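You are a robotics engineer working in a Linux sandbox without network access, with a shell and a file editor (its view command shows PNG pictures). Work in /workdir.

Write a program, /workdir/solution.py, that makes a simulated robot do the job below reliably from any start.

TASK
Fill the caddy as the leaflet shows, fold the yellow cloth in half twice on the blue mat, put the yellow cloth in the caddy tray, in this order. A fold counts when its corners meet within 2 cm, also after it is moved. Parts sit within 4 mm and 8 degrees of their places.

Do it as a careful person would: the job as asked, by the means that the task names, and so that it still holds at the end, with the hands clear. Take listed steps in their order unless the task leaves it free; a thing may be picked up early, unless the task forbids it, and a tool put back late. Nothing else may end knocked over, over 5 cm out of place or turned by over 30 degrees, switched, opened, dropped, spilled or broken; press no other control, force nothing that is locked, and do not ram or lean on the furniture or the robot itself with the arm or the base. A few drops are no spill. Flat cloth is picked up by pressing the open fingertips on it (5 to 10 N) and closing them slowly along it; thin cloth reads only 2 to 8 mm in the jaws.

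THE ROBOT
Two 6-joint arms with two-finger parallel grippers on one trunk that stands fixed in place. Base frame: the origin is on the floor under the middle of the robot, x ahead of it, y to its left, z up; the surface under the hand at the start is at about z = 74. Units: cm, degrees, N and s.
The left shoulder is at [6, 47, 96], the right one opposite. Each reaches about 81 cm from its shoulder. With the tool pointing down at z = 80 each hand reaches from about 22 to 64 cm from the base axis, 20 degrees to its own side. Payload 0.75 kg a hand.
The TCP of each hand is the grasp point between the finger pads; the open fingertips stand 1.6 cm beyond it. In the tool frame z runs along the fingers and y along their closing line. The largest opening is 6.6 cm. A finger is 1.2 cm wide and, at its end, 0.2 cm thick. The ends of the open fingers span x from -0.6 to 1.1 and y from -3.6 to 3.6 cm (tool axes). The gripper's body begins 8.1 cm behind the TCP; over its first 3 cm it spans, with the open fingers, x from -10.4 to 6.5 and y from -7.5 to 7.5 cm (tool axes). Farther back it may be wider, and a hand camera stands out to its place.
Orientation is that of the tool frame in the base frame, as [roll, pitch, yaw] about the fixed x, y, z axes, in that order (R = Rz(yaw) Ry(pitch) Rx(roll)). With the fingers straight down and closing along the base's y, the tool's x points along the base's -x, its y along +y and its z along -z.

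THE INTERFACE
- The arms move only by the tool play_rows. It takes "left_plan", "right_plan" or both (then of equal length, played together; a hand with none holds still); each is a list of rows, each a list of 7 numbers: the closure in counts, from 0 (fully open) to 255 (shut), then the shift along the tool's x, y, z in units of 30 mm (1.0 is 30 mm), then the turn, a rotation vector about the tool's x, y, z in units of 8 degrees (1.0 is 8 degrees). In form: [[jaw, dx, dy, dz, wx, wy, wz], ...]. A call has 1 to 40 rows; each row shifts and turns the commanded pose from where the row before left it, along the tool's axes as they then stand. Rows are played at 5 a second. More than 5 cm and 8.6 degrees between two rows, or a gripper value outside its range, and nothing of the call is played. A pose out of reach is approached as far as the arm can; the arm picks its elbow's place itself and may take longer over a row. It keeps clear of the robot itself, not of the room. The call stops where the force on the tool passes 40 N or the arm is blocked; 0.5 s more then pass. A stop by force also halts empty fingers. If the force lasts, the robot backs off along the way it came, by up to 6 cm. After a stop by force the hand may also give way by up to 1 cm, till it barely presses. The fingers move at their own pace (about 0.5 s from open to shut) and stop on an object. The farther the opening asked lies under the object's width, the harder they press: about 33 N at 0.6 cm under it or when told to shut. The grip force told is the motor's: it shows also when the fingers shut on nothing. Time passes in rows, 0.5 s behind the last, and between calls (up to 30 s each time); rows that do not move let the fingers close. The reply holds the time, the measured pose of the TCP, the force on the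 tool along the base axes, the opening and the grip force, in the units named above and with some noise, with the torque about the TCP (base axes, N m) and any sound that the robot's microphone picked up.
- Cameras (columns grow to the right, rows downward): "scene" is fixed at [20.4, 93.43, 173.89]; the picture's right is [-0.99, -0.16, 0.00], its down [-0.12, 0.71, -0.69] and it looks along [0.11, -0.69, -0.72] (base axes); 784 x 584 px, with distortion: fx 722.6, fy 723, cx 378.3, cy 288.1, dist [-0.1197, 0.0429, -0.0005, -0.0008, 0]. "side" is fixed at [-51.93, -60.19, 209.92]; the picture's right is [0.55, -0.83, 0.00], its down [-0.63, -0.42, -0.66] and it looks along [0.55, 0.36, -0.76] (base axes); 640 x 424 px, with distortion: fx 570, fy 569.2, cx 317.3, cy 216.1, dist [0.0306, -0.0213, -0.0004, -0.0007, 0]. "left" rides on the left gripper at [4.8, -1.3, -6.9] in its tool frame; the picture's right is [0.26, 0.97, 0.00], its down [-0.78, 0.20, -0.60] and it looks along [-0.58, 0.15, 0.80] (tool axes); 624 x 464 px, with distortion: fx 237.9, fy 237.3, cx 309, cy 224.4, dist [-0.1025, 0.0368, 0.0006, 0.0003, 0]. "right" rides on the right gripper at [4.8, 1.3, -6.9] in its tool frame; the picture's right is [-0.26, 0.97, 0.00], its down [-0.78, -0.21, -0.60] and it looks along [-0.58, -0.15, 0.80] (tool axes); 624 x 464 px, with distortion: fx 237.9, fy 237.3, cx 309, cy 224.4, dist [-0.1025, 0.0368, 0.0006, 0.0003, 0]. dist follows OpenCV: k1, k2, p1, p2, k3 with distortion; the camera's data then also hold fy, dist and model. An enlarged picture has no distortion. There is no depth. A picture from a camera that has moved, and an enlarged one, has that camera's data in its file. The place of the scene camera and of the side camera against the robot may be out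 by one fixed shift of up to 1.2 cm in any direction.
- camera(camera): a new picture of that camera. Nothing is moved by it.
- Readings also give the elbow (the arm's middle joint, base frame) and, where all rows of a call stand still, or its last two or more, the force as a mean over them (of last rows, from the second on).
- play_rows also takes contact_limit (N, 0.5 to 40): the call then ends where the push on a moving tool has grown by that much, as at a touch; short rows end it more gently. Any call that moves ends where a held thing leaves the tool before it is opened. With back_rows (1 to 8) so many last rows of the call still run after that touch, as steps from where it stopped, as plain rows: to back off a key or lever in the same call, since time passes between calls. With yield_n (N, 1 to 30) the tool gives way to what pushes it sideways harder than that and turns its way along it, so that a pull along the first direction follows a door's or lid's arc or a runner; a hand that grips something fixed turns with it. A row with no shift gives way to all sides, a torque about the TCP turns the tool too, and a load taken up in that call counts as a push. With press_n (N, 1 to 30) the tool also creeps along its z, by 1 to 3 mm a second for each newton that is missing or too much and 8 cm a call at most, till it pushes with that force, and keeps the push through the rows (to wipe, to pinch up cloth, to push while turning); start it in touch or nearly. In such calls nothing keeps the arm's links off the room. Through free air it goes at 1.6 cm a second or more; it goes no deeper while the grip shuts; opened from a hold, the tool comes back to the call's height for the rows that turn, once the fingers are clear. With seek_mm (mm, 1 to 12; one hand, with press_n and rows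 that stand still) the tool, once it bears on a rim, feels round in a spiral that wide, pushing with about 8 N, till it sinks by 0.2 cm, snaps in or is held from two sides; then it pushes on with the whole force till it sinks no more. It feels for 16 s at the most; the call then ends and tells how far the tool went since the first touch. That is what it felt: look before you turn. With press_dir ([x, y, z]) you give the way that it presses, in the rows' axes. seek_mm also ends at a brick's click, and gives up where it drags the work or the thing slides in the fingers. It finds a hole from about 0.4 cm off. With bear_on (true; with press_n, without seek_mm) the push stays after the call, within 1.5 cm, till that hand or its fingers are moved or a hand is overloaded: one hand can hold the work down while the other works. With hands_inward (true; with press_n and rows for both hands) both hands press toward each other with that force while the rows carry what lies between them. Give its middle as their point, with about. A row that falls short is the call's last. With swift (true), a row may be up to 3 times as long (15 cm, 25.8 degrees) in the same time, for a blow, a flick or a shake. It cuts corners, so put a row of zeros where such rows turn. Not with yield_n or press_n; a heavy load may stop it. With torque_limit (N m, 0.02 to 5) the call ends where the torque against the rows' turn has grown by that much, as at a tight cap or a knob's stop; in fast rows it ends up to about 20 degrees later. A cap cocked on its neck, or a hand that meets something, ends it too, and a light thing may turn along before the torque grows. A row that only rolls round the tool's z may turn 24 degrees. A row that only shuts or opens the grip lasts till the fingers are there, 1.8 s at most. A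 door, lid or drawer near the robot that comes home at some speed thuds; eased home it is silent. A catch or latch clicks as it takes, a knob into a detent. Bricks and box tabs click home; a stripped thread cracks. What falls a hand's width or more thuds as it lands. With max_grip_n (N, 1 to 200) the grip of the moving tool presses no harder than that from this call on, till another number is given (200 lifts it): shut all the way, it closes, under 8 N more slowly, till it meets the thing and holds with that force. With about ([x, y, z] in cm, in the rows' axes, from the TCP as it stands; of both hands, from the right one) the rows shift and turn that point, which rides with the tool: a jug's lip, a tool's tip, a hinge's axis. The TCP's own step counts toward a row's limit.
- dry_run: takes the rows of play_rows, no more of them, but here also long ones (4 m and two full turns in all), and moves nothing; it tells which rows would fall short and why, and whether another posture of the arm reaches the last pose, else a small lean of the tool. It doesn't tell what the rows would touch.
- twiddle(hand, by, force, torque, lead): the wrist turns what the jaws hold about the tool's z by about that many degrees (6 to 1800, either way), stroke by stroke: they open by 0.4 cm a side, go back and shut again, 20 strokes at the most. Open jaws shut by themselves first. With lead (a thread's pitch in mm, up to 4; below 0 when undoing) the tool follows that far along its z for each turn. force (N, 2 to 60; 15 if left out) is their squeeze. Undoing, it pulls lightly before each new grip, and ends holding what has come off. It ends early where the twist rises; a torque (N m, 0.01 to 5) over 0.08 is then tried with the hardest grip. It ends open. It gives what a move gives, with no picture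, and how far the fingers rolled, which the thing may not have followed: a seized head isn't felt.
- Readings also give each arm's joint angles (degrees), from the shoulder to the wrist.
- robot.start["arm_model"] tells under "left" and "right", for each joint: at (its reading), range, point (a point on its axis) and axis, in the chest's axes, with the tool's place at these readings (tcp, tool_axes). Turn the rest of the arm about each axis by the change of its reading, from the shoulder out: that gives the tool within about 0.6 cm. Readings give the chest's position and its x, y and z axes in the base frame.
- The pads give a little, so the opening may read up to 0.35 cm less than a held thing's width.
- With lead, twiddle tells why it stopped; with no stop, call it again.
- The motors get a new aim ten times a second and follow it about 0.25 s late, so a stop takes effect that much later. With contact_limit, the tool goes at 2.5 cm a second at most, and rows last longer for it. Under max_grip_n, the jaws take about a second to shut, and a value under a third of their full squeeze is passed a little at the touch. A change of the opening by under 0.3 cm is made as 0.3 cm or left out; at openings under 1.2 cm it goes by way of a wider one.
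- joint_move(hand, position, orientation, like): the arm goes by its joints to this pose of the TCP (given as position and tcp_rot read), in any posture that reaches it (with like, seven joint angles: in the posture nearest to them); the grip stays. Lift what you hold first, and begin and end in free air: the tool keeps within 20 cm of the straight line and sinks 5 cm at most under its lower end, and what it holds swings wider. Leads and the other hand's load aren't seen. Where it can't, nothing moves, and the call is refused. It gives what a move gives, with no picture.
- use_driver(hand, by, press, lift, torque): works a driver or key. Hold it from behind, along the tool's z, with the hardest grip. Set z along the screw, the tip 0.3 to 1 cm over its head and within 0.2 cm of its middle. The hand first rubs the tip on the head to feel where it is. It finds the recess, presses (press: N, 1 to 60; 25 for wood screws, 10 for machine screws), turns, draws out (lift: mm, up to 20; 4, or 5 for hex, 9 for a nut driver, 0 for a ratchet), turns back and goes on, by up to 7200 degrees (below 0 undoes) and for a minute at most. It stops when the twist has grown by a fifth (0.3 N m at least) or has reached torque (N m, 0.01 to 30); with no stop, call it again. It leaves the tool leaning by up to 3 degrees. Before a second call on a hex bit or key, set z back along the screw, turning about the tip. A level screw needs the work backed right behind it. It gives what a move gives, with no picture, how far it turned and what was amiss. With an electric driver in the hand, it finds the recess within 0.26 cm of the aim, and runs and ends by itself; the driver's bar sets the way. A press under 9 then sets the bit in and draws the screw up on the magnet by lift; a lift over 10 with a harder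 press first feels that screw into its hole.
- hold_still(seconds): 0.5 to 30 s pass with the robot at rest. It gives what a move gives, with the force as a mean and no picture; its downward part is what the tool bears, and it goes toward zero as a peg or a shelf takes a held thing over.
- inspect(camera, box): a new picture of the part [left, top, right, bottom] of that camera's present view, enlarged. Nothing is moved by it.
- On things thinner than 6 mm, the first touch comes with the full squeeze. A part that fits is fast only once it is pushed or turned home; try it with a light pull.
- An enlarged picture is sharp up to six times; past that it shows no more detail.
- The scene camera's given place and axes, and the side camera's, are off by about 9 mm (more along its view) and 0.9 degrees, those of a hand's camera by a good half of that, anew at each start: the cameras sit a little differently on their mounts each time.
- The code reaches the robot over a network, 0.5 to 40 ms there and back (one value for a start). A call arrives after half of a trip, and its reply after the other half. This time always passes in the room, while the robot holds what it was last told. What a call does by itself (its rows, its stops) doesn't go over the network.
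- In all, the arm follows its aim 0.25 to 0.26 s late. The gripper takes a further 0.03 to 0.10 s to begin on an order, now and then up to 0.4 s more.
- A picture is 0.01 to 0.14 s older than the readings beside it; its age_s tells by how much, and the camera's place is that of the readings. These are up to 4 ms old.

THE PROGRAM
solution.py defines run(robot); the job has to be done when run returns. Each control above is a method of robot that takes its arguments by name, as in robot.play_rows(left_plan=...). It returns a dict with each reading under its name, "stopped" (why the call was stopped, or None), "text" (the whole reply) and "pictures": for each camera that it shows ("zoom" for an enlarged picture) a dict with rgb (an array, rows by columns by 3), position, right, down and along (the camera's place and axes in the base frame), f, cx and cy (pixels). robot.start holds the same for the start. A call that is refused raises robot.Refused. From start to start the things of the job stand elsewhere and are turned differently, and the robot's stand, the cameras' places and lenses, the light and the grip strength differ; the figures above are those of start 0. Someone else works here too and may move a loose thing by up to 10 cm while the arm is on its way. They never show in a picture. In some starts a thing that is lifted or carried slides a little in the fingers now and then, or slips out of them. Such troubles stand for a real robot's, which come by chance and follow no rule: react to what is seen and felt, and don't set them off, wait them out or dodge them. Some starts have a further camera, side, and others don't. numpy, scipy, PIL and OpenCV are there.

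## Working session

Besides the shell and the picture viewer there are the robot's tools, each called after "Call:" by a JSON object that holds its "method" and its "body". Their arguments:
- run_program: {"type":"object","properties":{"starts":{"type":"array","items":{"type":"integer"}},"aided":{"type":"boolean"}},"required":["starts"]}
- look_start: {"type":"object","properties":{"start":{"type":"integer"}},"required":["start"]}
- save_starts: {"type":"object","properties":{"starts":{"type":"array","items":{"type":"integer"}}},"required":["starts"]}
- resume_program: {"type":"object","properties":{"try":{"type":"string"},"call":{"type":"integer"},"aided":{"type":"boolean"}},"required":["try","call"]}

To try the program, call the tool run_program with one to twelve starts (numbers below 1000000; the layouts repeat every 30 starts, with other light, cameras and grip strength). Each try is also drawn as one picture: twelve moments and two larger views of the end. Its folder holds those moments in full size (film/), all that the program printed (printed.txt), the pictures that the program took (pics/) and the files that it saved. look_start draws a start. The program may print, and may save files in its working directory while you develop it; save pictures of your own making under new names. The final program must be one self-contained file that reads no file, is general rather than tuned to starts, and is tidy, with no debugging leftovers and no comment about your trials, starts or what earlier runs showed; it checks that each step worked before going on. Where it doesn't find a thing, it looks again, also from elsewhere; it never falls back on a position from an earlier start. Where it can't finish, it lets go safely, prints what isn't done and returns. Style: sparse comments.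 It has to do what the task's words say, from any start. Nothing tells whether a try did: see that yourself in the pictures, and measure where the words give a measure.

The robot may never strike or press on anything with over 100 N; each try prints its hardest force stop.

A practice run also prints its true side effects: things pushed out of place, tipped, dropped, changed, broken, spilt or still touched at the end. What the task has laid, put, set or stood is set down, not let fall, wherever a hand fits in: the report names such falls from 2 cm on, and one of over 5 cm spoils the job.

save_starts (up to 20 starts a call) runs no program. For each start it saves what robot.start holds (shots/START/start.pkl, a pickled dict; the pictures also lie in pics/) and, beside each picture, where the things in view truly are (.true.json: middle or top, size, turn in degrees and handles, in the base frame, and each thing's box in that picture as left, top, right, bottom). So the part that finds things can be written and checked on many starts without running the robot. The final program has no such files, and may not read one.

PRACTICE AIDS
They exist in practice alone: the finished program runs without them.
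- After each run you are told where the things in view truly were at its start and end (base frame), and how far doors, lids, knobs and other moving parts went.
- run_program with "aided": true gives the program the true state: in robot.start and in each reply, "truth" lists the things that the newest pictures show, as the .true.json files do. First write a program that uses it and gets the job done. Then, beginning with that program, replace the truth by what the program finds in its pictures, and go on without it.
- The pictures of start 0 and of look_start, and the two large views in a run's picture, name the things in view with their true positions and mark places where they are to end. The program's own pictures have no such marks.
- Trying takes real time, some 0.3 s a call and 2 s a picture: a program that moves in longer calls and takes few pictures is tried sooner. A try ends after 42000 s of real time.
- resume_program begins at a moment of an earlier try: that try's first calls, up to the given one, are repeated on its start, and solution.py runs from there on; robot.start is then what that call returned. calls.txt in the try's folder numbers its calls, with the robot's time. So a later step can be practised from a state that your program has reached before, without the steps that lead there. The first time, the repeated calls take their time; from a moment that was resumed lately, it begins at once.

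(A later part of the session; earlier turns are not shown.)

Call:
{"method": "run_program", "body": {"starts": [219,226,239,215,222,208,189,185,141,149,135,192], "aided": true}}

```text
start 219: the program crashed; ended at 1332 s after 771 calls; force stops 0; side effects: none; picture: runs/149_start219/film.png
truly, at the start (base frame, cm): air duster middle [24.9, -11.7, 79.9], turned -30.0 degrees; putty pot middle [37.7, -28.2, 76.8], turned -150.0 degrees; screen spray middle [25.3, -19.0, 79.3], turned 174.0 degrees; swab tube middle [27.1, -1.4, 78.0], turned 94.0 degrees; keyboard brush middle [20.4, -18.9, 77.8], turned 150.0 degrees; yellow cloth middle [53.4, 17.8, 76.1], its own corners [[43.5, 21.0, 75.0], [48.2, 17.5, 74.3], [55.8, 6.9, 74.3], [60.3, 29.4, 74.3]], 29% lying open; blue mat top [46.0, 22.9, 74.2], turned -98.0 degrees; caddy tray top [43.0, -12.0, 74.4], turned -98.0 degrees; caddy middle [46.0, -12.5, 75.5], turned -98.0 degrees
truly, at the end (base frame, cm): air duster middle [57.0, -5.9, 80.3], turned 55.0 degrees; putty pot middle [56.0, -11.3, 77.2], turned -146.0 degrees; screen spray middle [55.5, -15.9, 79.7], turned -140.0 degrees; swab tube middle [54.7, -20.2, 78.4], turned 107.0 degrees; keyboard brush middle [54.2, -24.0, 78.2], turned 21.0 degrees; yellow cloth middle [42.4, -12.5, 75.0], its own corners [[41.4, -3.5, 75.3], [42.1, -15.7, 75.9], [41.2, -2.6, 76.6], [39.5, -2.6, 74.6]], 27% lying open; blue mat top [46.0, 22.9, 74.2], turned -98.0 degrees; caddy tray top [42.4, -12.4, 74.4], turned -98.0 degrees; fan carton middle [45.3, 56.8, 75.2], turned -91.0 degrees; blue staff t-shirt middle [33.6, -72.0, 76.4], its own corners (two of the hem, then the upper outer ends) [[33.6, -49.0, 74.2], [39.2, -67.3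, 74.1], [39.5, -87.7, 74.1], [42.5, -57.4, 74.8]], the middle of its top edge [40.9, -86.9, 74.2], 25% lying open; white spares box right front ear middle [41.9, 66.1, 74.1], turned to -0.0 degrees (shut 90.0, open 0.0); paste carton middle [57.2, 55.6, 75.1], turned -14.0 degrees; white spares box right side middle [51.6, 64.7, 74.1], turned to 0.0 degrees (shut 90.0, open 0.0)
truly, parts that move: white spares box right front ear turns from 90 (shut) to 0 (open) degrees: -0 at the start, -0 to -0 on the way, -0 at the end; white spares box right side turns from 90 (shut) to 0 (open) degrees: 0 at the start, 0 to 0 on the way, 0 at the end; white spares box right lid wing turns from 90 (shut) to 0 (open) degrees: 0 at the start, 0 to 0 on the way, 0 at the end; white spares box inner wall turns from 90 (shut) to 0 (open) degrees: 0 at the start, 0 to 0 on the way, 0 at the end; white spares box wall top turns from 90 (shut) to 0 (open) degrees: -0 at the start, -0 to -0 on the way, -0 at the end; white spares box front wall turns from 90 (shut) to 0 (open) degrees: -0 at the start, -0 to -0 on the way, -0 at the end; white spares box right back ear turns from 90 (shut) to 0 (open) degrees: 0 at the start, 0 to 0 on the way, 0 at the end
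Starting over with the cloth: the hands do not both hold the cloth.
Starting over with the cloth: its corners have come apart.
Not done: folding the cloth and putting it in the tray (time).
t 1332.2 2576
Traceback (most recent call last):
  File "solution.py", line 2306, in run
    ended()  # dev
    ~~~~~^^
  File "solution.py", line 2376, in ended
    raise Enough('development build')
<run_path>.Enough: development build

start 226: the program crashed; ended at 1222 s after 739 calls; force stops 2, the hardest at 40 N; side effects: none; picture: runs/149_start226/film.png
truly, at the start (base frame, cm): air duster middle [34.7, -5.8, 79.9], turned -115.0 degrees; putty pot middle [30.1, -14.2, 76.8], turned -37.0 degrees; screen spray middle [31.3, -31.3, 79.3], turned 94.0 degrees; swab tube middle [27.0, -2.7, 78.0], turned -136.0 degrees; keyboard brush middle [29.8, -24.7, 77.8], turned 47.0 degrees; yellow cloth middle [53.8, 13.6, 76.4], its own corners [[44.4, 10.9, 75.3], [49.2, 10.5, 74.3], [61.7, 7.8, 74.5], [48.8, 23.4, 77.7]], 25% lying open; blue mat top [51.0, 18.7, 74.2], turned -97.0 degrees; caddy tray top [48.6, -16.3, 74.4], turned -97.0 degrees; caddy middle [51.6, -16.7, 75.5], turned -97.0 degrees
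truly, at the end (base frame, cm): air duster middle [62.2, -11.4, 80.3], turned -139.0 degrees; putty pot middle [61.4, -16.8, 77.2], turned -44.0 degrees; screen spray middle [60.5, -21.5, 79.7], turned 97.0 degrees; swab tube middle [59.8, -25.8, 78.4], turned -119.0 degrees; keyboard brush middle [59.3, -29.5, 78.2], turned 82.0 degrees; yellow cloth middle [41.3, 12.3, 75.0], its own corners [[56.9, 23.7, 74.6], [39.3, 22.2, 74.8], [30.9, -0.6, 75.2], [46.4, 8.5, 74.5]], 55% lying open; blue mat top [51.0, 18.7, 74.2], turned -97.0 degrees; caddy tray top [47.5, -17.8, 74.4], turned -99.0 degrees; fan carton middle [49.8, 52.6, 75.2], turned -90.0 degrees; white spares box right front ear middle [46.2, 61.8, 74.1], turned to -0.0 degrees (shut 90.0, open 0.0); blue staff t-shirt middle [40.2, -76.4, 76.4], its own corners (two of the hem, then the upper outer ends) [[39.8, -53.4, 74.2], [45.6, -71.6, 74.1], [46.3, -92.0, 74.1], [48.8, -61.7, 74.8]], the middle of its top edge [47.7, -91.2, 74.2], 25% lying open; white spares box right side middle [55.9, 60.6, 74.1], turned to 0.0 degrees (shut 90.0, open 0.0); white spares box inner wall middle [43.1, 74.6, 74.1], turned to 0.0 degrees (shut 90.0, open 0.0); white spares box wall top middle [45.5, 74.3, 74.1], turned to -0.0 degrees (shut 90.0, open 0.0); paste carton middle [61.7, 51.6, 75.1], turned -13.0 degrees; white spares box front wall middle [48.0, 74.0, 74.1], turned to -0.0 degrees (shut 90.0, open 0.0)
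truly, parts that move: white spares box right front ear turns from 90 (shut) to 0 (open) degrees: -0 at the start, -0 to -0 on the way, -0 at the end; white spares box right side turns from 90 (shut) to 0 (open) degrees: 0 at the start, 0 to 0 on the way, 0 at the end; white spares box right back ear turns from 90 (shut) to 0 (open) degrees: 0 at the start, 0 to 0 on the way, 0 at the end; white spares box right lid wing turns from 90 (shut) to 0 (open) degrees: 0 at the start, 0 to 0 on the way, 0 at the end; white spares box inner wall turns from 90 (shut) to 0 (open) degrees: 0 at the start, 0 to 0 on the way, 0 at the end; white spares box wall top turns from 90 (shut) to 0 (open) degrees: -0 at the start, -0 to -0 on the way, -0 at the end; white spares box front wall turns from 90 (shut) to 0 (open) degrees: -0 at the start, -0 to -0 on the way, -0 at the end
Starting over with the cloth: the right hand does not hold the cloth.
Starting over with the cloth: the cloth could not be picked up.
Starting over with the cloth: the right hand does not get hold of a corner.
Starting over with the cloth: the right hand does not get hold of a corner.
Starting over with the cloth: a move was stopped.
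Not done: folding the cloth and putting it in the tray (time).
t 1221.8 2839
Traceback (most recent call last):
  File "solution.py", line 2306, in run
    ended()  # dev
    ~~~~~^^
  File "solution.py", line 2376, in ended
    raise Enough('development build')
<run_path>.Enough: development build

start 239: the program crashed; ended at 1291 s after 788 calls; force stops 0; side effects: none; picture: runs/149_start239/film.png
truly, at the start (base frame, cm): air duster middle [28.9, -9.0, 79.9], turned -76.0 degrees; putty pot middle [31.5, -18.4, 76.8], turned 123.0 degrees; screen spray middle [34.2, -28.0, 79.3], turned -165.0 degrees; swab tube middle [24.1, -13.1, 78.0], turned -136.0 degrees; keyboard brush middle [42.9, -28.9, 77.8], turned -133.0 degrees; yellow cloth middle [41.2, 26.8, 76.4], its own corners [[31.8, 26.5, 74.4], [37.7, 25.1, 74.3], [49.1, 18.6, 74.3], [37.8, 37.9, 74.3]], 20% lying open; blue mat top [35.2, 23.2, 74.2], turned -77.0 degrees; caddy tray top [45.3, -10.4, 74.4], turned -77.0 degrees; caddy middle [48.2, -9.7, 75.5], turned -77.0 degrees; leaflet middle [73.4, 13.4, 87.3], turned -68.0 degrees
truly, at the end (base frame, cm): air duster middle [55.5, -0.7, 80.3], turned -36.0 degrees; putty pot middle [56.3, -6.1, 77.2], turned 150.0 degrees; screen spray middle [57.3, -10.7, 79.7], turned -136.0 degrees; swab tube middle [58.0, -15.0, 78.4], turned 145.0 degrees; keyboard brush middle [58.7, -18.6, 78.2], turned -60.0 degrees; yellow cloth middle [34.8, 18.3, 75.0], its own corners [[32.2, 17.4, 74.3], [30.4, 5.1, 74.3], [26.7, 9.9, 74.6], [39.4, 16.4, 74.4]], 39% lying open; blue mat top [35.2, 23.2, 74.2], turned -77.0 degrees; caddy tray top [43.8, -11.6, 74.4], turned -79.0 degrees; fan carton middle [22.0, 54.5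, 75.2], turned -70.0 degrees; paste carton middle [33.6, 57.7, 75.1], turned 7.0 degrees; white spares box right side middle [25.0, 64.1, 74.1], turned to 0.0 degrees (shut 90.0, open 0.0); white spares box right back ear middle [34.2, 66.3, 74.1], turned to 0.0 degrees (shut 90.0, open 0.0); white spares box right front ear middle [15.5, 61.8, 74.1], turned to -0.0 degrees (shut 90.0, open 0.0); white spares box right lid wing middle [43.2, 69.5, 74.1], turned to 0.0 degrees (shut 90.0, open 0.0); white spares box middle [22.1, 76.1, 74.1], turned -77.0 degrees; white spares box back wall middle [31.5, 78.3, 74.1], turned to -0.0 degrees (shut 90.0, open 0.0)
truly, parts that move: white spares box right side turns from 90 (shut) to 0 (open) degrees: 0 at the start, 0 to 0 on the way, 0 at the end; white spares box right back ear turns from 90 (shut) to 0 (open) degrees: 0 at the start, 0 to 0 on the way, 0 at the end; white spares box front wall turns from 90 (shut) to 0 (open) degrees: -0 at the start, -0 to -0 on the way, -0 at the end; white spares box right lid wing turns from 90 (shut) to 0 (open) degrees: 0 at the start, 0 to 0 on the way, 0 at the end; white spares box back wall turns from 90 (shut) to 0 (open) degrees: -0 at the start, -0 to -0 on the way, -0 at the end; white spares box right front ear turns from 90 (shut) to 0 (open) degrees: -0 at the start, -0 to -0 on the way, -0 at the end
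Starting over with the cloth: the right hand does not get hold of a corner.
Starting over with the cloth: the cloth does not hang open.
Starting over with the cloth: the second fold is not even.
Not done: folding the cloth and putting it in the tray (time).
t 1290.7 2708
Traceback (most recent call last):
  File "solution.py", line 2306, in run
    ended()  # dev
    ~~~~~^^
  File "solution.py", line 2376, in ended
    raise Enough('development build')
<run_path>.Enough: development build

start 215: the program crashed; ended at 1293 s after 789 calls; force stops 0; side effects: screen cloth is still touched; picture: runs/149_start215/film.png
truly, at the start (base frame, cm): air duster middle [41.9, -18.7, 79.9], turned 151.0 degrees; putty pot middle [44.8, -30.2, 76.8], turned 88.0 degrees; screen spray middle [46.7, -36.0, 79.3], turned 101.0 degrees; swab tube middle [39.9, -11.6, 78.0], turned -14.0 degrees; keyboard brush middle [43.5, -24.9, 77.8], turned 76.0 degrees; yellow cloth middle [49.1, 21.8, 76.3], its own corners [[38.6, 19.5, 74.9], [43.8, 17.8, 74.3], [56.6, 14.9, 74.3], [49.4, 35.7, 74.6]], 27% lying open; blue mat top [48.7, 17.0, 74.2], turned -78.0 degrees; caddy tray top [57.8, -16.9, 74.4], turned -78.0 degrees; caddy middle [60.7, -16.3, 75.5], turned -78.0 degrees
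truly, at the end (base frame, cm): air duster middle [67.2, -7.2, 80.3], turned 83.0 degrees; putty pot middle [68.0, -12.7, 77.2], turned 86.0 degrees; screen spray middle [68.9, -17.3, 79.7], turned 128.0 degrees; swab tube middle [69.7, -21.6, 78.4], turned 10.0 degrees; keyboard brush middle [70.2, -25.3, 78.2], turned 117.0 degrees; yellow cloth middle [10.5, -0.2, 82.5], its own corners [[18.3, -12.3, 76.2], [4.2, -11.5, 84.7], [0.4, 15.8, 84.9], [17.4, 7.4, 72.9]], 59% lying open; blue mat top [48.7, 17.0, 74.2], turned -78.0 degrees; caddy tray top [55.4, -18.0, 74.4], turned -80.0 degrees; fan carton middle [36.5, 48.7, 75.2], turned -71.0 degrees; white spares box right front ear middle [30.2, 56.3, 74.1], turned to -0.0 degrees (shut 90.0, open 0.0); white spares box right side middle [39.8, 58.2, 74.1], turned to 0.0 degrees (shut 90.0, open 0.0); paste carton middle [48.2, 51.6, 75.1], turned 6.0 degrees; white spares box wall top middle [25.5, 67.8, 74.1], turned to -0.0 degrees (shut 90.0, open 0.0); white spares box inner wall middle [23.1, 67.3, 74.1], turned to 0.0 degrees (shut 90.0, open 0.0); white spares box front wall middle [27.9, 68.3, 74.1], turned to -0.0 degrees (shut 90.0, open 0.0); white spares box right back ear middle [49.1, 60.2, 74.1], turned to 0.0 degrees (shut 90.0, open 0.0)
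truly, parts that move: white spares box right front ear turns from 90 (shut) to 0 (open) degrees: -0 at the start, -0 to -0 on the way, -0 at the end; white spares box right side turns from 90 (shut) to 0 (open) degrees: 0 at the start, 0 to 0 on the way, 0 at the end; white spares box right lid wing turns from 90 (shut) to 0 (open) degrees: 0 at the start, 0 to 0 on the way, 0 at the end; white spares box right back ear turns from 90 (shut) to 0 (open) degrees: 0 at the start, 0 to 0 on the way, 0 at the end; white spares box wall top turns from 90 (shut) to 0 (open) degrees: -0 at the start, -0 to -0 on the way, -0 at the end; white spares box front wall turns from 90 (shut) to 0 (open) degrees: -0 at the start, -0 to -0 on the way, -0 at the end; white spares box inner wall turns from 90 (shut) to 0 (open) degrees: 0 at the start, 0 to 0 on the way, 0 at the end
Starting over with the cloth: the left hand does not get hold of a corner.
Starting over with the cloth: the cloth could not be picked up.
Starting over with the cloth: the cloth could not be picked up.
Starting over with the cloth: the cloth could not be picked up.
Starting over with the cloth: the cloth could not be picked up.
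Starting over with the cloth: the cloth could not be picked up.
Starting over with the cloth: the cloth could not be picked up.
Starting over with the cloth: the cloth could not be picked up.
Starting over with the cloth: the cloth could not be picked up.
Not done: folding the cloth and putting it in the tray (time).
t 1293.2 2596
Traceback (most recent call last):
  File "solution.py", line 2306, in run
    ended()  # dev
    ~~~~~^^
  File "solution.py", line 2376, in ended
    raise Enough('development build')
<run_path>.Enough: development build

start 222: the program crashed; ended at 1901 s after 1117 calls; force stops 0; side effects: none; picture: runs/149_start222/film.png
truly, at the start (base frame, cm): air duster middle [40.7, -8.3, 79.9], turned -96.0 degrees; putty pot middle [39.6, -19.7, 76.8], turned -145.0 degrees; screen spray middle [46.5, -19.8, 79.3], turned -94.0 degrees; swab tube middle [37.3, -2.0, 78.0], turned -70.0 degrees; keyboard brush middle [49.3, -29.1, 77.8], turned 115.0 degrees; yellow cloth middle [55.2, 19.9, 76.4], its own corners [[45.2, 19.6, 75.2], [50.9, 16.1, 74.3], [63.8, 16.0, 74.4], [54.2, 28.5, 74.3]], 22% lying open; blue mat top [48.9, 23.2, 74.2], turned -77.0 degrees; caddy tray top [58.9, -10.4, 74.4], turned -77.0 degrees; caddy middle [61.8, -9.8, 75.5], turned -77.0 degrees
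truly, at the end (base frame, cm): air duster middle [68.5, -0.1, 80.3], turned -106.0 degrees; putty pot middle [69.8, -5.2, 77.2], turned 43.0 degrees; screen spray middle [71.0, -9.9, 79.7], turned -159.0 degrees; swab tube middle [72.0, -14.1, 78.4], turned -49.0 degrees; keyboard brush middle [72.9, -17.8, 78.2], turned -115.0 degrees; yellow cloth middle [56.7, -12.9, 75.0], its own corners [[51.4, -4.7, 75.3], [50.7, -4.7, 74.7], [50.6, -4.9, 74.5], [51.0, -5.6, 75.3]], 25% lying open; caddy tray top [57.6, -11.5, 74.4], turned -76.0 degrees; fan carton middle [35.9, 54.5, 75.2], turned -70.0 degrees; white spares box right front ear middle [29.4, 61.9, 74.1], turned to -0.0 degrees (shut 90.0, open 0.0); white spares box right side middle [38.9, 64.2, 74.1], turned to 0.0 degrees (shut 90.0, open 0.0); paste carton middle [47.5, 57.8, 75.1], turned 7.0 degrees; white spares box inner wall middle [22.0, 72.8, 74.1], turned to 0.0 degrees (shut 90.0, open 0.0); white spares box wall top middle [24.4, 73.4, 74.1], turned to -0.0 degrees (shut 90.0, open 0.0); white spares box front wall middle [26.8, 74.0, 74.1], turned to -0.0 degrees (shut 90.0, open 0.0); white spares box middle [36.1, 76.2, 74.1], turned -77.0 degrees
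truly, parts that move: white spares box right front ear turns from 90 (shut) to 0 (open) degrees: -0 at the start, -0 to -0 on the way, -0 at the end; white spares box right side turns from 90 (shut) to 0 (open) degrees: 0 at the start, 0 to 0 on the way, 0 at the end; white spares box right back ear turns from 90 (shut) to 0 (open) degrees: 0 at the start, 0 to 0 on the way, 0 at the end; white spares box wall top turns from 90 (shut) to 0 (open) degrees: -0 at the start, -0 to -0 on the way, -0 at the end; white spares box inner wall turns from 90 (shut) to 0 (open) degrees: 0 at the start, 0 to 0 on the way, 0 at the end; white spares box front wall turns from 90 (shut) to 0 (open) degrees: -0 at the start, -0 to -0 on the way, -0 at the end; white spares box back wall turns from 90 (shut) to 0 (open) degrees: -0 at the start, -0 to -0 on the way, -0 at the end; white spares box right lid wing turns from 90 (shut) to 0 (open) degrees: 0 at the start, 0 to 0 on the way, 0 at the end
Starting over with the cloth: its corners do not meet.
Not done: leaving the caddy filled and in its place (the screen spray is no longer in its well).
t 1900.8 3466
Traceback (most recent call last):
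  File "solution.py", line 2306, in run
    ended()  # dev
    ~~~~~^^
  File "solution.py", line 2376, in ended
    raise Enough('development build')
<run_path>.Enough: development build

start 208: the program crashed; ended at 1383 s after 821 calls; force stops 0; side effects: none; picture: runs/149_start208/film.png
truly, at the start (base frame, cm): air duster middle [40.6, 4.7, 79.9], turned 163.0 degrees; putty pot middle [31.5, -13.9, 76.8], turned 180.0 degrees; screen spray middle [37.8, -17.7, 79.3], turned 122.0 degrees; swab tube middle [35.3, 0.0, 78.0], turned -108.0 degrees; keyboard brush middle [40.1, -6.1, 77.8], turned -96.0 degrees; yellow cloth middle [61.1, 35.5, 76.1], its own corners [[50.3, 36.9, 75.3], [54.7, 33.1, 74.3], [67.8, 27.2, 74.3], [67.8, 46.5, 77.9]], 28% lying open; blue mat top [59.4, 29.1, 74.2], turned -101.0 degrees; caddy tray top [54.7, -5.7, 74.4], turned -101.0 degrees; caddy middle [57.6, -6.2, 75.5], turned -101.0 degrees
truly, at the end (base frame, cm): air duster middle [64.0, -3.7, 80.3], turned 70.0 degrees; putty pot middle [62.8, -9.0, 77.2], turned -97.0 degrees; screen spray middle [61.8, -13.7, 79.7], turned 109.0 degrees; swab tube middle [61.0, -17.9, 78.4], turned -119.0 degrees; keyboard brush middle [60.0, -21.6, 78.2], turned -32.0 degrees; yellow cloth middle [45.2, 11.8, 74.8], its own corners [[30.7, 11.3, 70.7], [31.8, 11.2, 74.7], [47.9, 5.2, 74.1], [49.8, 2.8, 74.9]], 32% lying open; blue mat top [59.4, 29.1, 74.2], turned -101.0 degrees; caddy tray top [49.0, -9.4, 74.4], turned -102.0 degrees; blue staff t-shirt middle [42.4, -65.1, 76.4], its own corners (two of the hem, then the upper outer ends) [[43.5, -42.1, 74.2], [48.1, -60.6, 74.1], [47.4, -81.0, 74.1], [52.0, -51.0, 74.8]], the middle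 of its top edge [48.9, -80.3, 74.2], 25% lying open
truly, parts that move: white spares box right front ear turns from 90 (shut) to 0 (open) degrees: -0 at the start, -0 to -0 on the way, -0 at the end; white spares box right side turns from 90 (shut) to 0 (open) degrees: 0 at the start, 0 to 0 on the way, 0 at the end; white spares box right back ear turns from 90 (shut) to 0 (open) degrees: 0 at the start, 0 to 0 on the way, 0 at the end; white spares box right lid wing turns from 90 (shut) to 0 (open) degrees: 0 at the start, 0 to 0 on the way, 0 at the end; white spares box inner wall turns from 90 (shut) to 0 (open) degrees: 0 at the start, 0 to 0 on the way, 0 at the end; white spares box front wall turns from 90 (shut) to 0 (open) degrees: -0 at the start, -0 to -0 on the way, -0 at the end; white spares box wall top turns from 90 (shut) to 0 (open) degrees: -0 at the start, -0 to -0 on the way, -0 at the end
Starting over with the cloth: the right hand does not hold the cloth.
Starting over with the cloth: the strip's free end does not lie flat.
Not done: folding the cloth and putting it in the tray (time).
t 1383.0 2845
Traceback (most recent call last):
  File "solution.py", line 2306, in run
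    ended()  # dev
    ~~~~~^^
  File "solution.py", line 2376, in ended
    raise Enough('development build')
<run_path>.Enough: development build

start 189: the program crashed; ended at 1508 s after 898 calls; force stops 0; side effects: none; picture: runs/149_start189/film.png
truly, at the start (base frame, cm): air duster middle [24.9, -11.7, 79.9], turned -30.0 degrees; putty pot middle [37.7, -28.2, 76.8], turned -150.0 degrees; screen spray middle [25.3, -19.0, 79.3], turned 174.0 degrees; swab tube middle [27.1, -1.4, 78.0], turned 94.0 degrees; keyboard brush middle [20.4, -18.9, 77.8], turned 150.0 degrees; yellow cloth middle [53.4, 17.8, 76.1], its own corners [[43.5, 21.0, 75.0], [48.2, 17.5, 74.3], [55.8, 6.9, 74.3], [60.3, 29.4, 74.3]], 29% lying open; blue mat top [46.0, 22.9, 74.2], turned -98.0 degrees; caddy tray top [43.0, -12.0, 74.4], turned -98.0 degrees; caddy middle [46.0, -12.5, 75.5], turned -98.0 degrees
truly, at the end (base frame, cm): air duster middle [57.0, -6.0, 80.3], turned 56.0 degrees; putty pot middle [56.2, -11.2, 77.2], turned -116.0 degrees; screen spray middle [55.5, -16.0, 79.7], turned -140.0 degrees; swab tube middle [54.9, -20.3, 78.4], turned 107.0 degrees; keyboard brush middle [54.4, -23.9, 78.2], turned 25.0 degrees; yellow cloth middle [42.4, 30.2, 75.1], its own corners [[31.2, 34.2, 78.6], [48.1, 44.3, 74.2], [28.3, 22.8, 74.6], [54.6, 20.9, 76.1]], 44% lying open; blue mat top [46.0, 22.9, 74.2], turned -98.0 degrees; caddy tray top [42.5, -12.4, 74.4], turned -99.0 degrees; fan carton middle [45.3, 56.8, 75.2], turned -91.0 degrees; blue staff t-shirt middle [33.6, -72.0, 76.4], its own corners (two of the hem, then the upper outer ends) [[33.6, -49.0, 74.2], [39.2, -67.3, 74.1], [39.5, -87.7, 74.1], [42.5,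 -57.4, 74.8]], the middle of its top edge [40.9, -86.9, 74.2], 25% lying open; white spares box right front ear middle [41.9, 66.1, 74.1], turned to -0.0 degrees (shut 90.0, open 0.0); paste carton middle [57.2, 55.6, 75.1], turned -14.0 degrees; white spares box right side middle [51.6, 64.7, 74.1], turned to 0.0 degrees (shut 90.0, open 0.0)
truly, parts that move: white spares box right front ear turns from 90 (shut) to 0 (open) degrees: -0 at the start, -0 to -0 on the way, -0 at the end; white spares box right side turns from 90 (shut) to 0 (open) degrees: 0 at the start, 0 to 0 on the way, 0 at the end; white spares box inner wall turns from 90 (shut) to 0 (open) degrees: 0 at the start, 0 to 0 on the way, 0 at the end; white spares box wall top turns from 90 (shut) to 0 (open) degrees: -0 at the start, -0 to -0 on the way, -0 at the end; white spares box front wall turns from 90 (shut) to 0 (open) degrees: -0 at the start, -0 to -0 on the way, -0 at the end; white spares box right back ear turns from 90 (shut) to 0 (open) degrees: 0 at the start, 0 to 0 on the way, 0 at the end; white spares box right lid wing turns from 90 (shut) to 0 (open) degrees: 0 at the start, 0 to 0 on the way, 0 at the end
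Starting over with the cloth: the cloth does not hang open.
Starting over with the cloth: the right hand does not hold the cloth.
Starting over with the cloth: the right hand does not get hold of a corner.
Starting over with the cloth: the right hand does not hold the cloth.
Not done: folding the cloth and putting it in the tray (time).
t 1507.8 3232
Traceback (most recent call last):
  File "solution.py", line 2306, in run
    ended()  # dev
    ~~~~~^^
  File "solution.py", line 2376, in ended
    raise Enough('development build')
<run_path>.Enough: development build

start 185: the program crashed; ended at 1190 s after 691 calls; force stops 0; side effects: none; picture: runs/149_start185/film.png
truly, at the start (base frame, cm): air duster middle [41.9, -18.7, 79.9], turned 151.0 degrees; putty pot middle [44.8, -30.2, 76.8], turned 88.0 degrees; screen spray middle [46.7, -36.0, 79.3], turned 101.0 degrees; swab tube middle [39.9, -11.6, 78.0], turned -14.0 degrees; keyboard brush middle [43.5, -24.9, 77.8], turned 76.0 degrees; yellow cloth middle [49.1, 21.8, 76.3], its own corners [[38.6, 19.5, 74.9], [43.8, 17.8, 74.3], [56.6, 14.9, 74.3], [49.4, 35.7, 74.6]], 27% lying open; blue mat top [48.7, 17.0, 74.2], turned -78.0 degrees; caddy tray top [57.8, -16.9, 74.4], turned -78.0 degrees; caddy middle [60.7, -16.3, 75.5], turned -78.0 degrees
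truly, at the end (base frame, cm): air duster middle [66.7, -7.7, 80.3], turned 82.0 degrees; putty pot middle [67.5, -13.1, 77.2], turned 81.0 degrees; screen spray middle [68.1, -17.9, 79.7], turned 159.0 degrees; swab tube middle [68.9, -22.1, 78.4], turned 18.0 degrees; keyboard brush middle [69.5, -25.9, 78.2], turned 124.0 degrees; yellow cloth middle [41.4, 3.6, 75.6], its own corners [[53.3, -5.8, 74.5], [32.4, 5.4, 77.0], [41.0, -2.9, 74.9], [27.0, 5.7, 73.7]], 26% lying open; blue mat top [48.7, 17.0, 74.2], turned -78.0 degrees; caddy tray top [54.7, -18.4, 74.4], turned -81.0 degrees; fan carton middle [36.5, 48.7, 75.2], turned -71.0 degrees; white spares box right front ear middle [30.2, 56.3, 74.1], turned to -0.0 degrees (shut 90.0, open 0.0); white spares box right side middle [39.8, 58.2, 74.1], turned to 0.0 degrees (shut 90.0, open 0.0); paste carton middle [48.2, 51.6, 75.1], turned 6.0 degrees; white spares box wall top middle [25.5, 67.8, 74.1], turned to -0.0 degrees (shut 90.0, open 0.0); white spares box front wall middle [27.9, 68.3, 74.1], turned to -0.0 degrees (shut 90.0, open 0.0); white spares box inner wall middle [23.1, 67.3, 74.1], turned to 0.0 degrees (shut 90.0, open 0.0); white spares box right back ear middle [49.1, 60.2, 74.1], turned to 0.0 degrees (shut 90.0, open 0.0)
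truly, parts that move: white spares box right front ear turns from 90 (shut) to 0 (open) degrees: -0 at the start, -0 to -0 on the way, -0 at the end; white spares box right side turns from 90 (shut) to 0 (open) degrees: 0 at the start, 0 to 0 on the way, 0 at the end; white spares box right back ear turns from 90 (shut) to 0 (open) degrees: 0 at the start, 0 to 0 on the way, 0 at the end; white spares box right lid wing turns from 90 (shut) to 0 (open) degrees: 0 at the start, 0 to 0 on the way, 0 at the end; white spares box wall top turns from 90 (shut) to 0 (open) degrees: -0 at the start, -0 to -0 on the way, -0 at the end; white spares box front wall turns from 90 (shut) to 0 (open) degrees: -0 at the start, -0 to -0 on the way, -0 at the end; white spares box inner wall turns from 90 (shut) to 0 (open) degrees: 0 at the start, 0 to 0 on the way, 0 at the end
Starting over with the cloth: the cloth does not hang open.
Starting over with the cloth: the left hand does not hold the cloth.
Not done: folding the cloth and putting it in the tray (time).
t 1190.0 2419
Traceback (most recent call last):
  File "solution.py", line 2306, in run
    ended()  # dev
    ~~~~~^^
  File "solution.py", line 2376, in ended
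    raise Enough('development build')
<run_path>.Enough: development build

start 141: the program crashed; ended at 1462 s after 876 calls; force stops 0; side effects: none; picture: runs/149_start141/film.png
truly, at the start (base frame, cm): air duster middle [29.9, -1.8, 79.9], turned 139.0 degrees; putty pot middle [30.7, -13.2, 76.8], turned -93.0 degrees; screen spray middle [38.4, -19.9, 79.3], turned -66.0 degrees; swab tube middle [30.4, -19.0, 78.0], turned 112.0 degrees; keyboard brush middle [26.1, -8.2, 77.8], turned 67.0 degrees; yellow cloth middle [39.9, 32.0, 76.0], its own corners [[29.0, 28.3, 74.8], [35.2, 28.1, 74.3], [47.2, 24.7, 74.3], [39.9, 38.9, 77.2]], 29% lying open; blue mat top [42.4, 31.0, 74.2], turned -87.0 degrees; caddy tray top [46.4, -3.8, 74.4], turned -87.0 degrees; caddy middle [49.4, -3.7, 75.5], turned -87.0 degrees
truly, at the end (base frame, cm): air duster middle [57.8, 2.3, 80.3], turned 166.0 degrees; putty pot middle [58.0, -3.0, 77.2], turned -96.0 degrees; screen spray middle [58.3, -7.9, 79.7], turned -90.0 degrees; swab tube middle [58.7, -12.3, 78.4], turned 121.0 degrees; keyboard brush middle [58.8, -16.0, 78.2], turned 29.0 degrees; yellow cloth middle [40.5, 33.1, 75.1], its own corners [[30.8, 40.4, 75.9], [47.2, 29.1, 75.0], [28.6, 21.5, 74.3], [42.2, 47.4, 74.3]], 46% lying open; blue mat top [42.4, 31.0, 74.2], turned -87.0 degrees; caddy tray top [44.9, -7.1, 74.4], turned -87.0 degrees; fan carton middle [35.0, 64.1, 75.2], turned -80.0 degrees; blue staff t-shirt middle [49.1, -64.5, 76.4], its own corners (two of the hem, then the upper outer ends) [[44.5, -41.9, 74.2], [53.6, -58.7, 74.1], [57.9, -78.7, 74.1], [54.9, -48.4, 74.8]], the middle of its top edge [59.2, -77.6, 74.2], 25% lying open; paste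 carton middle [46.9, 65.3, 75.1], turned -3.0 degrees
truly, parts that move: white spares box right front ear turns from 90 (shut) to 0 (open) degrees: -0 at the start, -0 to -0 on the way, -0 at the end; white spares box right side turns from 90 (shut) to 0 (open) degrees: 0 at the start, 0 to 0 on the way, 0 at the end; white spares box right lid wing turns from 90 (shut) to 0 (open) degrees: 0 at the start, 0 to 0 on the way, 0 at the end; white spares box right back ear turns from 90 (shut) to 0 (open) degrees: 0 at the start, 0 to 0 on the way, 0 at the end; white spares box front wall turns from 90 (shut) to 0 (open) degrees: -0 at the start, -0 to -0 on the way, -0 at the end; white spares box wall top turns from 90 (shut) to 0 (open) degrees: -0 at the start, -0 to -0 on the way, -0 at the end; white spares box inner wall turns from 90 (shut) to 0 (open) degrees: 0 at the start, 0 to 0 on the way, 0 at the end; white spares box lid turns from 90 (shut) to 0 (open) degrees: 0 at the start, 0 to 0 on the way, 0 at the end
Starting over with the cloth: the right hand does not hold the cloth.
Starting over with the cloth: the right hand does not hold the cloth.
Starting over with the cloth: the right hand does not hold the cloth.
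Not done: folding the cloth and putting it in the tray (time).
t 1462.0 3324
Traceback (most recent call last):
  File "solution.py", line 2306, in run
    ended()  # dev
    ~~~~~^^
  File "solution.py", line 2376, in ended
    raise Enough('development build')
<run_path>.Enough: development build

start 149: the program crashed; ended at 1201 s after 732 calls; force stops 0; side effects: none; picture: runs/149_start149/film.png
truly, at the start (base frame, cm): air duster middle [28.9, -9.0, 79.9], turned -76.0 degrees; putty pot middle [31.5, -18.4, 76.8], turned 123.0 degrees; screen spray middle [34.2, -28.0, 79.3], turned -165.0 degrees; swab tube middle [24.1, -13.1, 78.0], turned -136.0 degrees; keyboard brush middle [42.9, -28.9, 77.8], turned -133.0 degrees; yellow cloth middle [41.2, 26.8, 76.4], its own corners [[31.8, 26.5, 74.4], [37.7, 25.1, 74.3], [49.1, 18.6, 74.3], [37.8, 37.9, 74.3]], 20% lying open; blue mat top [35.2, 23.2, 74.2], turned -77.0 degrees; caddy tray top [45.3, -10.4, 74.4], turned -77.0 degrees; caddy middle [48.2, -9.7, 75.5], turned -77.0 degrees; leaflet middle [73.4, 13.4, 87.3], turned -68.0 degrees
truly, at the end (base frame, cm): air duster middle [55.9, 0.1, 80.3], turned -48.0 degrees; putty pot middle [57.1, -5.3, 77.2], turned 163.0 degrees; screen spray middle [58.2, -9.9, 79.7], turned -134.0 degrees; swab tube middle [59.1, -14.1, 78.4], turned 147.0 degrees; keyboard brush middle [59.9, -17.8, 78.2], turned -81.0 degrees; yellow cloth middle [33.7, 26.9, 75.0], its own corners [[49.0, 39.6, 75.0], [30.4, 32.9, 74.8], [34.4, 10.5, 74.3], [31.2, 35.1, 75.2]], 37% lying open; blue mat top [35.2, 23.2, 74.2], turned -77.0 degrees; caddy tray top [44.7, -11.3, 74.4], turned -77.0 degrees; fan carton middle [22.0, 54.5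, 75.2], turned -70.0 degrees; paste carton middle [33.6, 57.7, 75.1], turned 7.0 degrees; white spares box right side middle [25.0, 64.1, 74.1], turned to 0.0 degrees (shut 90.0, open 0.0); white spares box right back ear middle [34.2, 66.3, 74.1], turned to 0.0 degrees (shut 90.0, open 0.0); white spares box right front ear middle [15.5, 61.8, 74.1], turned to -0.0 degrees (shut 90.0, open 0.0); white spares box right lid wing middle [43.2, 69.5, 74.1], turned to 0.0 degrees (shut 90.0, open 0.0); white spares box middle [22.1, 76.1, 74.1], turned -77.0 degrees; white spares box back wall middle [31.5, 78.3, 74.1], turned to -0.0 degrees (shut 90.0, open 0.0)
truly, parts that move: white spares box right front ear turns from 90 (shut) to 0 (open) degrees: -0 at the start, -0 to -0 on the way, -0 at the end; white spares box right side turns from 90 (shut) to 0 (open) degrees: 0 at the start, 0 to 0 on the way, 0 at the end; white spares box back wall turns from 90 (shut) to 0 (open) degrees: -0 at the start, -0 to -0 on the way, -0 at the end; white spares box lid turns from 90 (shut) to 0 (open) degrees: 0 at the start, 0 to 0 on the way, 0 at the end; white spares box right lid wing turns from 90 (shut) to 0 (open) degrees: 0 at the start, 0 to 0 on the way, 0 at the end; white spares box right back ear turns from 90 (shut) to 0 (open) degrees: 0 at the start, 0 to 0 on the way, 0 at the end; white spares box front wall turns from 90 (shut) to 0 (open) degrees: -0 at the start, -0 to -0 on the way, -0 at the end
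Starting over with the cloth: the right hand does not hold the cloth.
Starting over with the cloth: the left hand does not get hold of a corner.
Starting over with the cloth: the cloth does not hang open.
Not done: folding the cloth and putting it in the tray (time).
t 1201.0 2582
Traceback (most recent call last):
  File "solution.py", line 2306, in run
    ended()  # dev
    ~~~~~^^
  File "solution.py", line 2376, in ended
    raise Enough('development build')
<run_path>.Enough: development build

start 135: the program crashed; ended at 1887 s after 1096 calls; force stops 0; side effects: none; picture: runs/149_start135/film.png
truly, at the start (base frame, cm): air duster middle [27.4, -11.4, 79.9], turned 114.0 degrees; putty pot middle [27.3, -27.3, 76.8], turned 153.0 degrees; screen spray middle [22.8, -4.1, 79.3], turned 54.0 degrees; swab tube middle [30.2, -3.7, 78.0], turned -72.0 degrees; keyboard brush middle [30.9, -16.8, 77.8], turned 174.0 degrees; yellow cloth middle [46.3, 21.8, 76.1], its own corners [[36.4, 28.1, 75.2], [40.5, 21.7, 74.3], [50.5, 10.7, 74.3], [53.1, 32.8, 74.4]], 31% lying open; blue mat top [41.8, 21.2, 74.2], turned -85.0 degrees; caddy tray top [46.7, -13.5, 74.4], turned -85.0 degrees; caddy middle [49.7, -13.2, 75.5], turned -85.0 degrees
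truly, at the end (base frame, cm): air duster middle [59.2, -5.7, 80.3], turned 64.0 degrees; putty pot middle [59.4, -11.0, 77.2], turned 93.0 degrees; screen spray middle [59.7, -15.8, 79.7], turned -61.0 degrees; swab tube middle [59.9, -20.2, 78.4], turned -47.0 degrees; keyboard brush middle [60.2, -23.9, 78.2], turned -150.0 degrees; yellow cloth middle [46.5, -15.2, 74.9], its own corners [[42.7, -5.6, 74.5], [43.0, -6.6, 75.5], [43.5, -5.8, 75.5], [43.1, -5.5, 74.9]], 26% lying open; blue mat top [41.8, 21.2, 74.2], turned -85.0 degrees; caddy tray top [46.2, -15.0, 74.4], turned -87.0 degrees; fan carton middle [33.5, 54.2, 75.2], turned -78.0 degrees; white spares box right front ear middle [28.1, 62.4, 74.1], turned to -0.0 degrees (shut 90.0, open 0.0); paste carton middle [45.4, 55.7, 75.1], turned -1.0 degrees; white spares box right side middle [37.9, 63.2, 74.1], turned to 0.0 degrees (shut 90.0, open 0.0); white spares box right back ear middle [47.3, 64.1, 74.1], turned to 0.0 degrees (shut 90.0, open 0.0); white spares box front wall middle [27.3, 74.7, 74.1], turned to -0.0 degrees (shut 90.0, open 0.0); white spares box wall top middle [24.8, 74.5, 74.1], turned to -0.0 degrees (shut 90.0, open 0.0); white spares box inner wall middle [22.4, 74.3, 74.1], turned to 0.0 degrees (shut 90.0, open 0.0)
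truly, parts that move: white spares box right front ear turns from 90 (shut) to 0 (open) degrees: -0 at the start, -0 to -0 on the way, -0 at the end; white spares box right side turns from 90 (shut) to 0 (open) degrees: 0 at the start, 0 to 0 on the way, 0 at the end; white spares box right lid wing turns from 90 (shut) to 0 (open) degrees: 0 at the start, 0 to 0 on the way, 0 at the end; white spares box right back ear turns from 90 (shut) to 0 (open) degrees: 0 at the start, 0 to 0 on the way, 0 at the end; white spares box wall top turns from 90 (shut) to 0 (open) degrees: -0 at the start, -0 to -0 on the way, -0 at the end; white spares box inner wall turns from 90 (shut) to 0 (open) degrees: 0 at the start, 0 to 0 on the way, 0 at the end; white spares box front wall turns from 90 (shut) to 0 (open) degrees: -0 at the start, -0 to -0 on the way, -0 at the end
Starting over with the cloth: the right hand does not hold the cloth.
Starting over with the cloth: the right hand does not get hold of a corner.
Starting over with the cloth: the cloth does not stick out over the stand.
Starting over with the cloth: its corners have come apart.
Not done: folding the cloth and putting it in the tray (time).
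t 1887.1 4262
Traceback (most recent call last):
  File "solution.py", line 2306, in run
    ended()  # dev
    ~~~~~^^
  File "solution.py", line 2376, in ended
    raise Enough('development build')
<run_path>.Enough: development build

start 192: the program crashed; ended at 236 s after 157 calls; force stops 0; side effects: kit putty on the floor; picture: runs/149_start192/film.png
truly, at the start (base frame, cm): air duster middle [40.7, -8.3, 79.9], turned -96.0 degrees; putty pot middle [39.6, -19.7, 76.8], turned -145.0 degrees; screen spray middle [46.5, -19.8, 79.3], turned -94.0 degrees; swab tube middle [37.3, -2.0, 78.0], turned -70.0 degrees; keyboard brush middle [49.3, -29.1, 77.8], turned 115.0 degrees; yellow cloth middle [55.2, 19.9, 76.4], its own corners [[45.2, 19.6, 75.2], [50.9, 16.2, 74.3], [63.8, 16.0, 74.4], [54.2, 28.5, 74.3]], 22% lying open; blue mat top [48.9, 23.2, 74.2], turned -77.0 degrees; caddy tray top [58.9, -10.4, 74.4], turned -77.0 degrees
truly, at the end (base frame, cm): air duster middle [66.2, -2.3, 80.3], turned -97.0 degrees; putty pot middle [0.3, -32.8, 1.9], turned 131.0 degrees; screen spray middle [44.5, -19.8, 79.3], turned -136.0 degrees; swab tube middle [37.3, -2.0, 78.0], turned -70.0 degrees; keyboard brush middle [49.3, -29.1, 77.8], turned 115.0 degrees; yellow cloth middle [55.2, 19.9, 76.4], its own corners [[45.2, 19.6, 75.2], [50.9, 16.2, 74.3], [63.8, 16.0, 74.4], [54.2, 28.5, 74.3]], 22% lying open; blue mat top [48.9, 23.2, 74.2], turned -77.0 degrees; caddy tray top [55.4, -14.0, 74.4], turned -76.0 degrees; fan carton middle [35.9, 54.5, 75.2], turned -70.0 degrees; white spares box right front ear middle [29.4, 61.9, 74.1], turned to -0.0 degrees (shut 90.0, open 0.0); white spares box right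 side middle [38.9, 64.2, 74.1], turned to 0.0 degrees (shut 90.0, open 0.0); paste carton middle [47.5, 57.8, 75.1], turned 7.0 degrees; white spares box inner wall middle [22.0, 72.8, 74.1], turned to 0.0 degrees (shut 90.0, open 0.0); white spares box wall top middle [24.3, 73.4, 74.1], turned to -0.0 degrees (shut 90.0, open 0.0); white spares box front wall middle [26.8, 74.0, 74.1], turned to -0.0 degrees (shut 90.0, open 0.0); white spares box right back ear middle [48.2, 66.4, 74.1], turned to 0.0 degrees (shut 90.0, open 0.0)
truly, parts that move: white spares box right side turns from 90 (shut) to 0 (open) degrees: 0 at the start, 0 to 0 on the way, 0 at the end; white spares box right back ear turns from 90 (shut) to 0 (open) degrees: 0 at the start, 0 to 0 on the way, 0 at the end; white spares box right lid wing turns from 90 (shut) to 0 (open) degrees: 0 at the start, 0 to 0 on the way, 0 at the end; white spares box inner wall turns from 90 (shut) to 0 (open) degrees: 0 at the start, 0 to 0 on the way, 0 at the end; white spares box front wall turns from 90 (shut) to 0 (open) degrees: -0 at the start, -0 to -0 on the way, -0 at the end; white spares box back wall turns from 90 (shut) to 0 (open) degrees: -0 at the start, -0 to -0 on the way, -0 at the end; white spares box right front ear turns from 90 (shut) to 0 (open) degrees: -0 at the start, -0 to -0 on the way, -0 at the end; white spares box wall top turns from 90 (shut) to 0 (open) degrees: -0 at the start, -0 to -0 on the way, -0 at the end
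Not done: filling the caddy; folding the cloth and putting it in the tray (the putty pot was not found).
t 235.7 281
Traceback (most recent call last):
  File "solution.py", line 2306, in run
    ended()  # dev
    ~~~~~^^
  File "solution.py", line 2376, in ended
    raise Enough('development build')
<run_path>.Enough: development build
```

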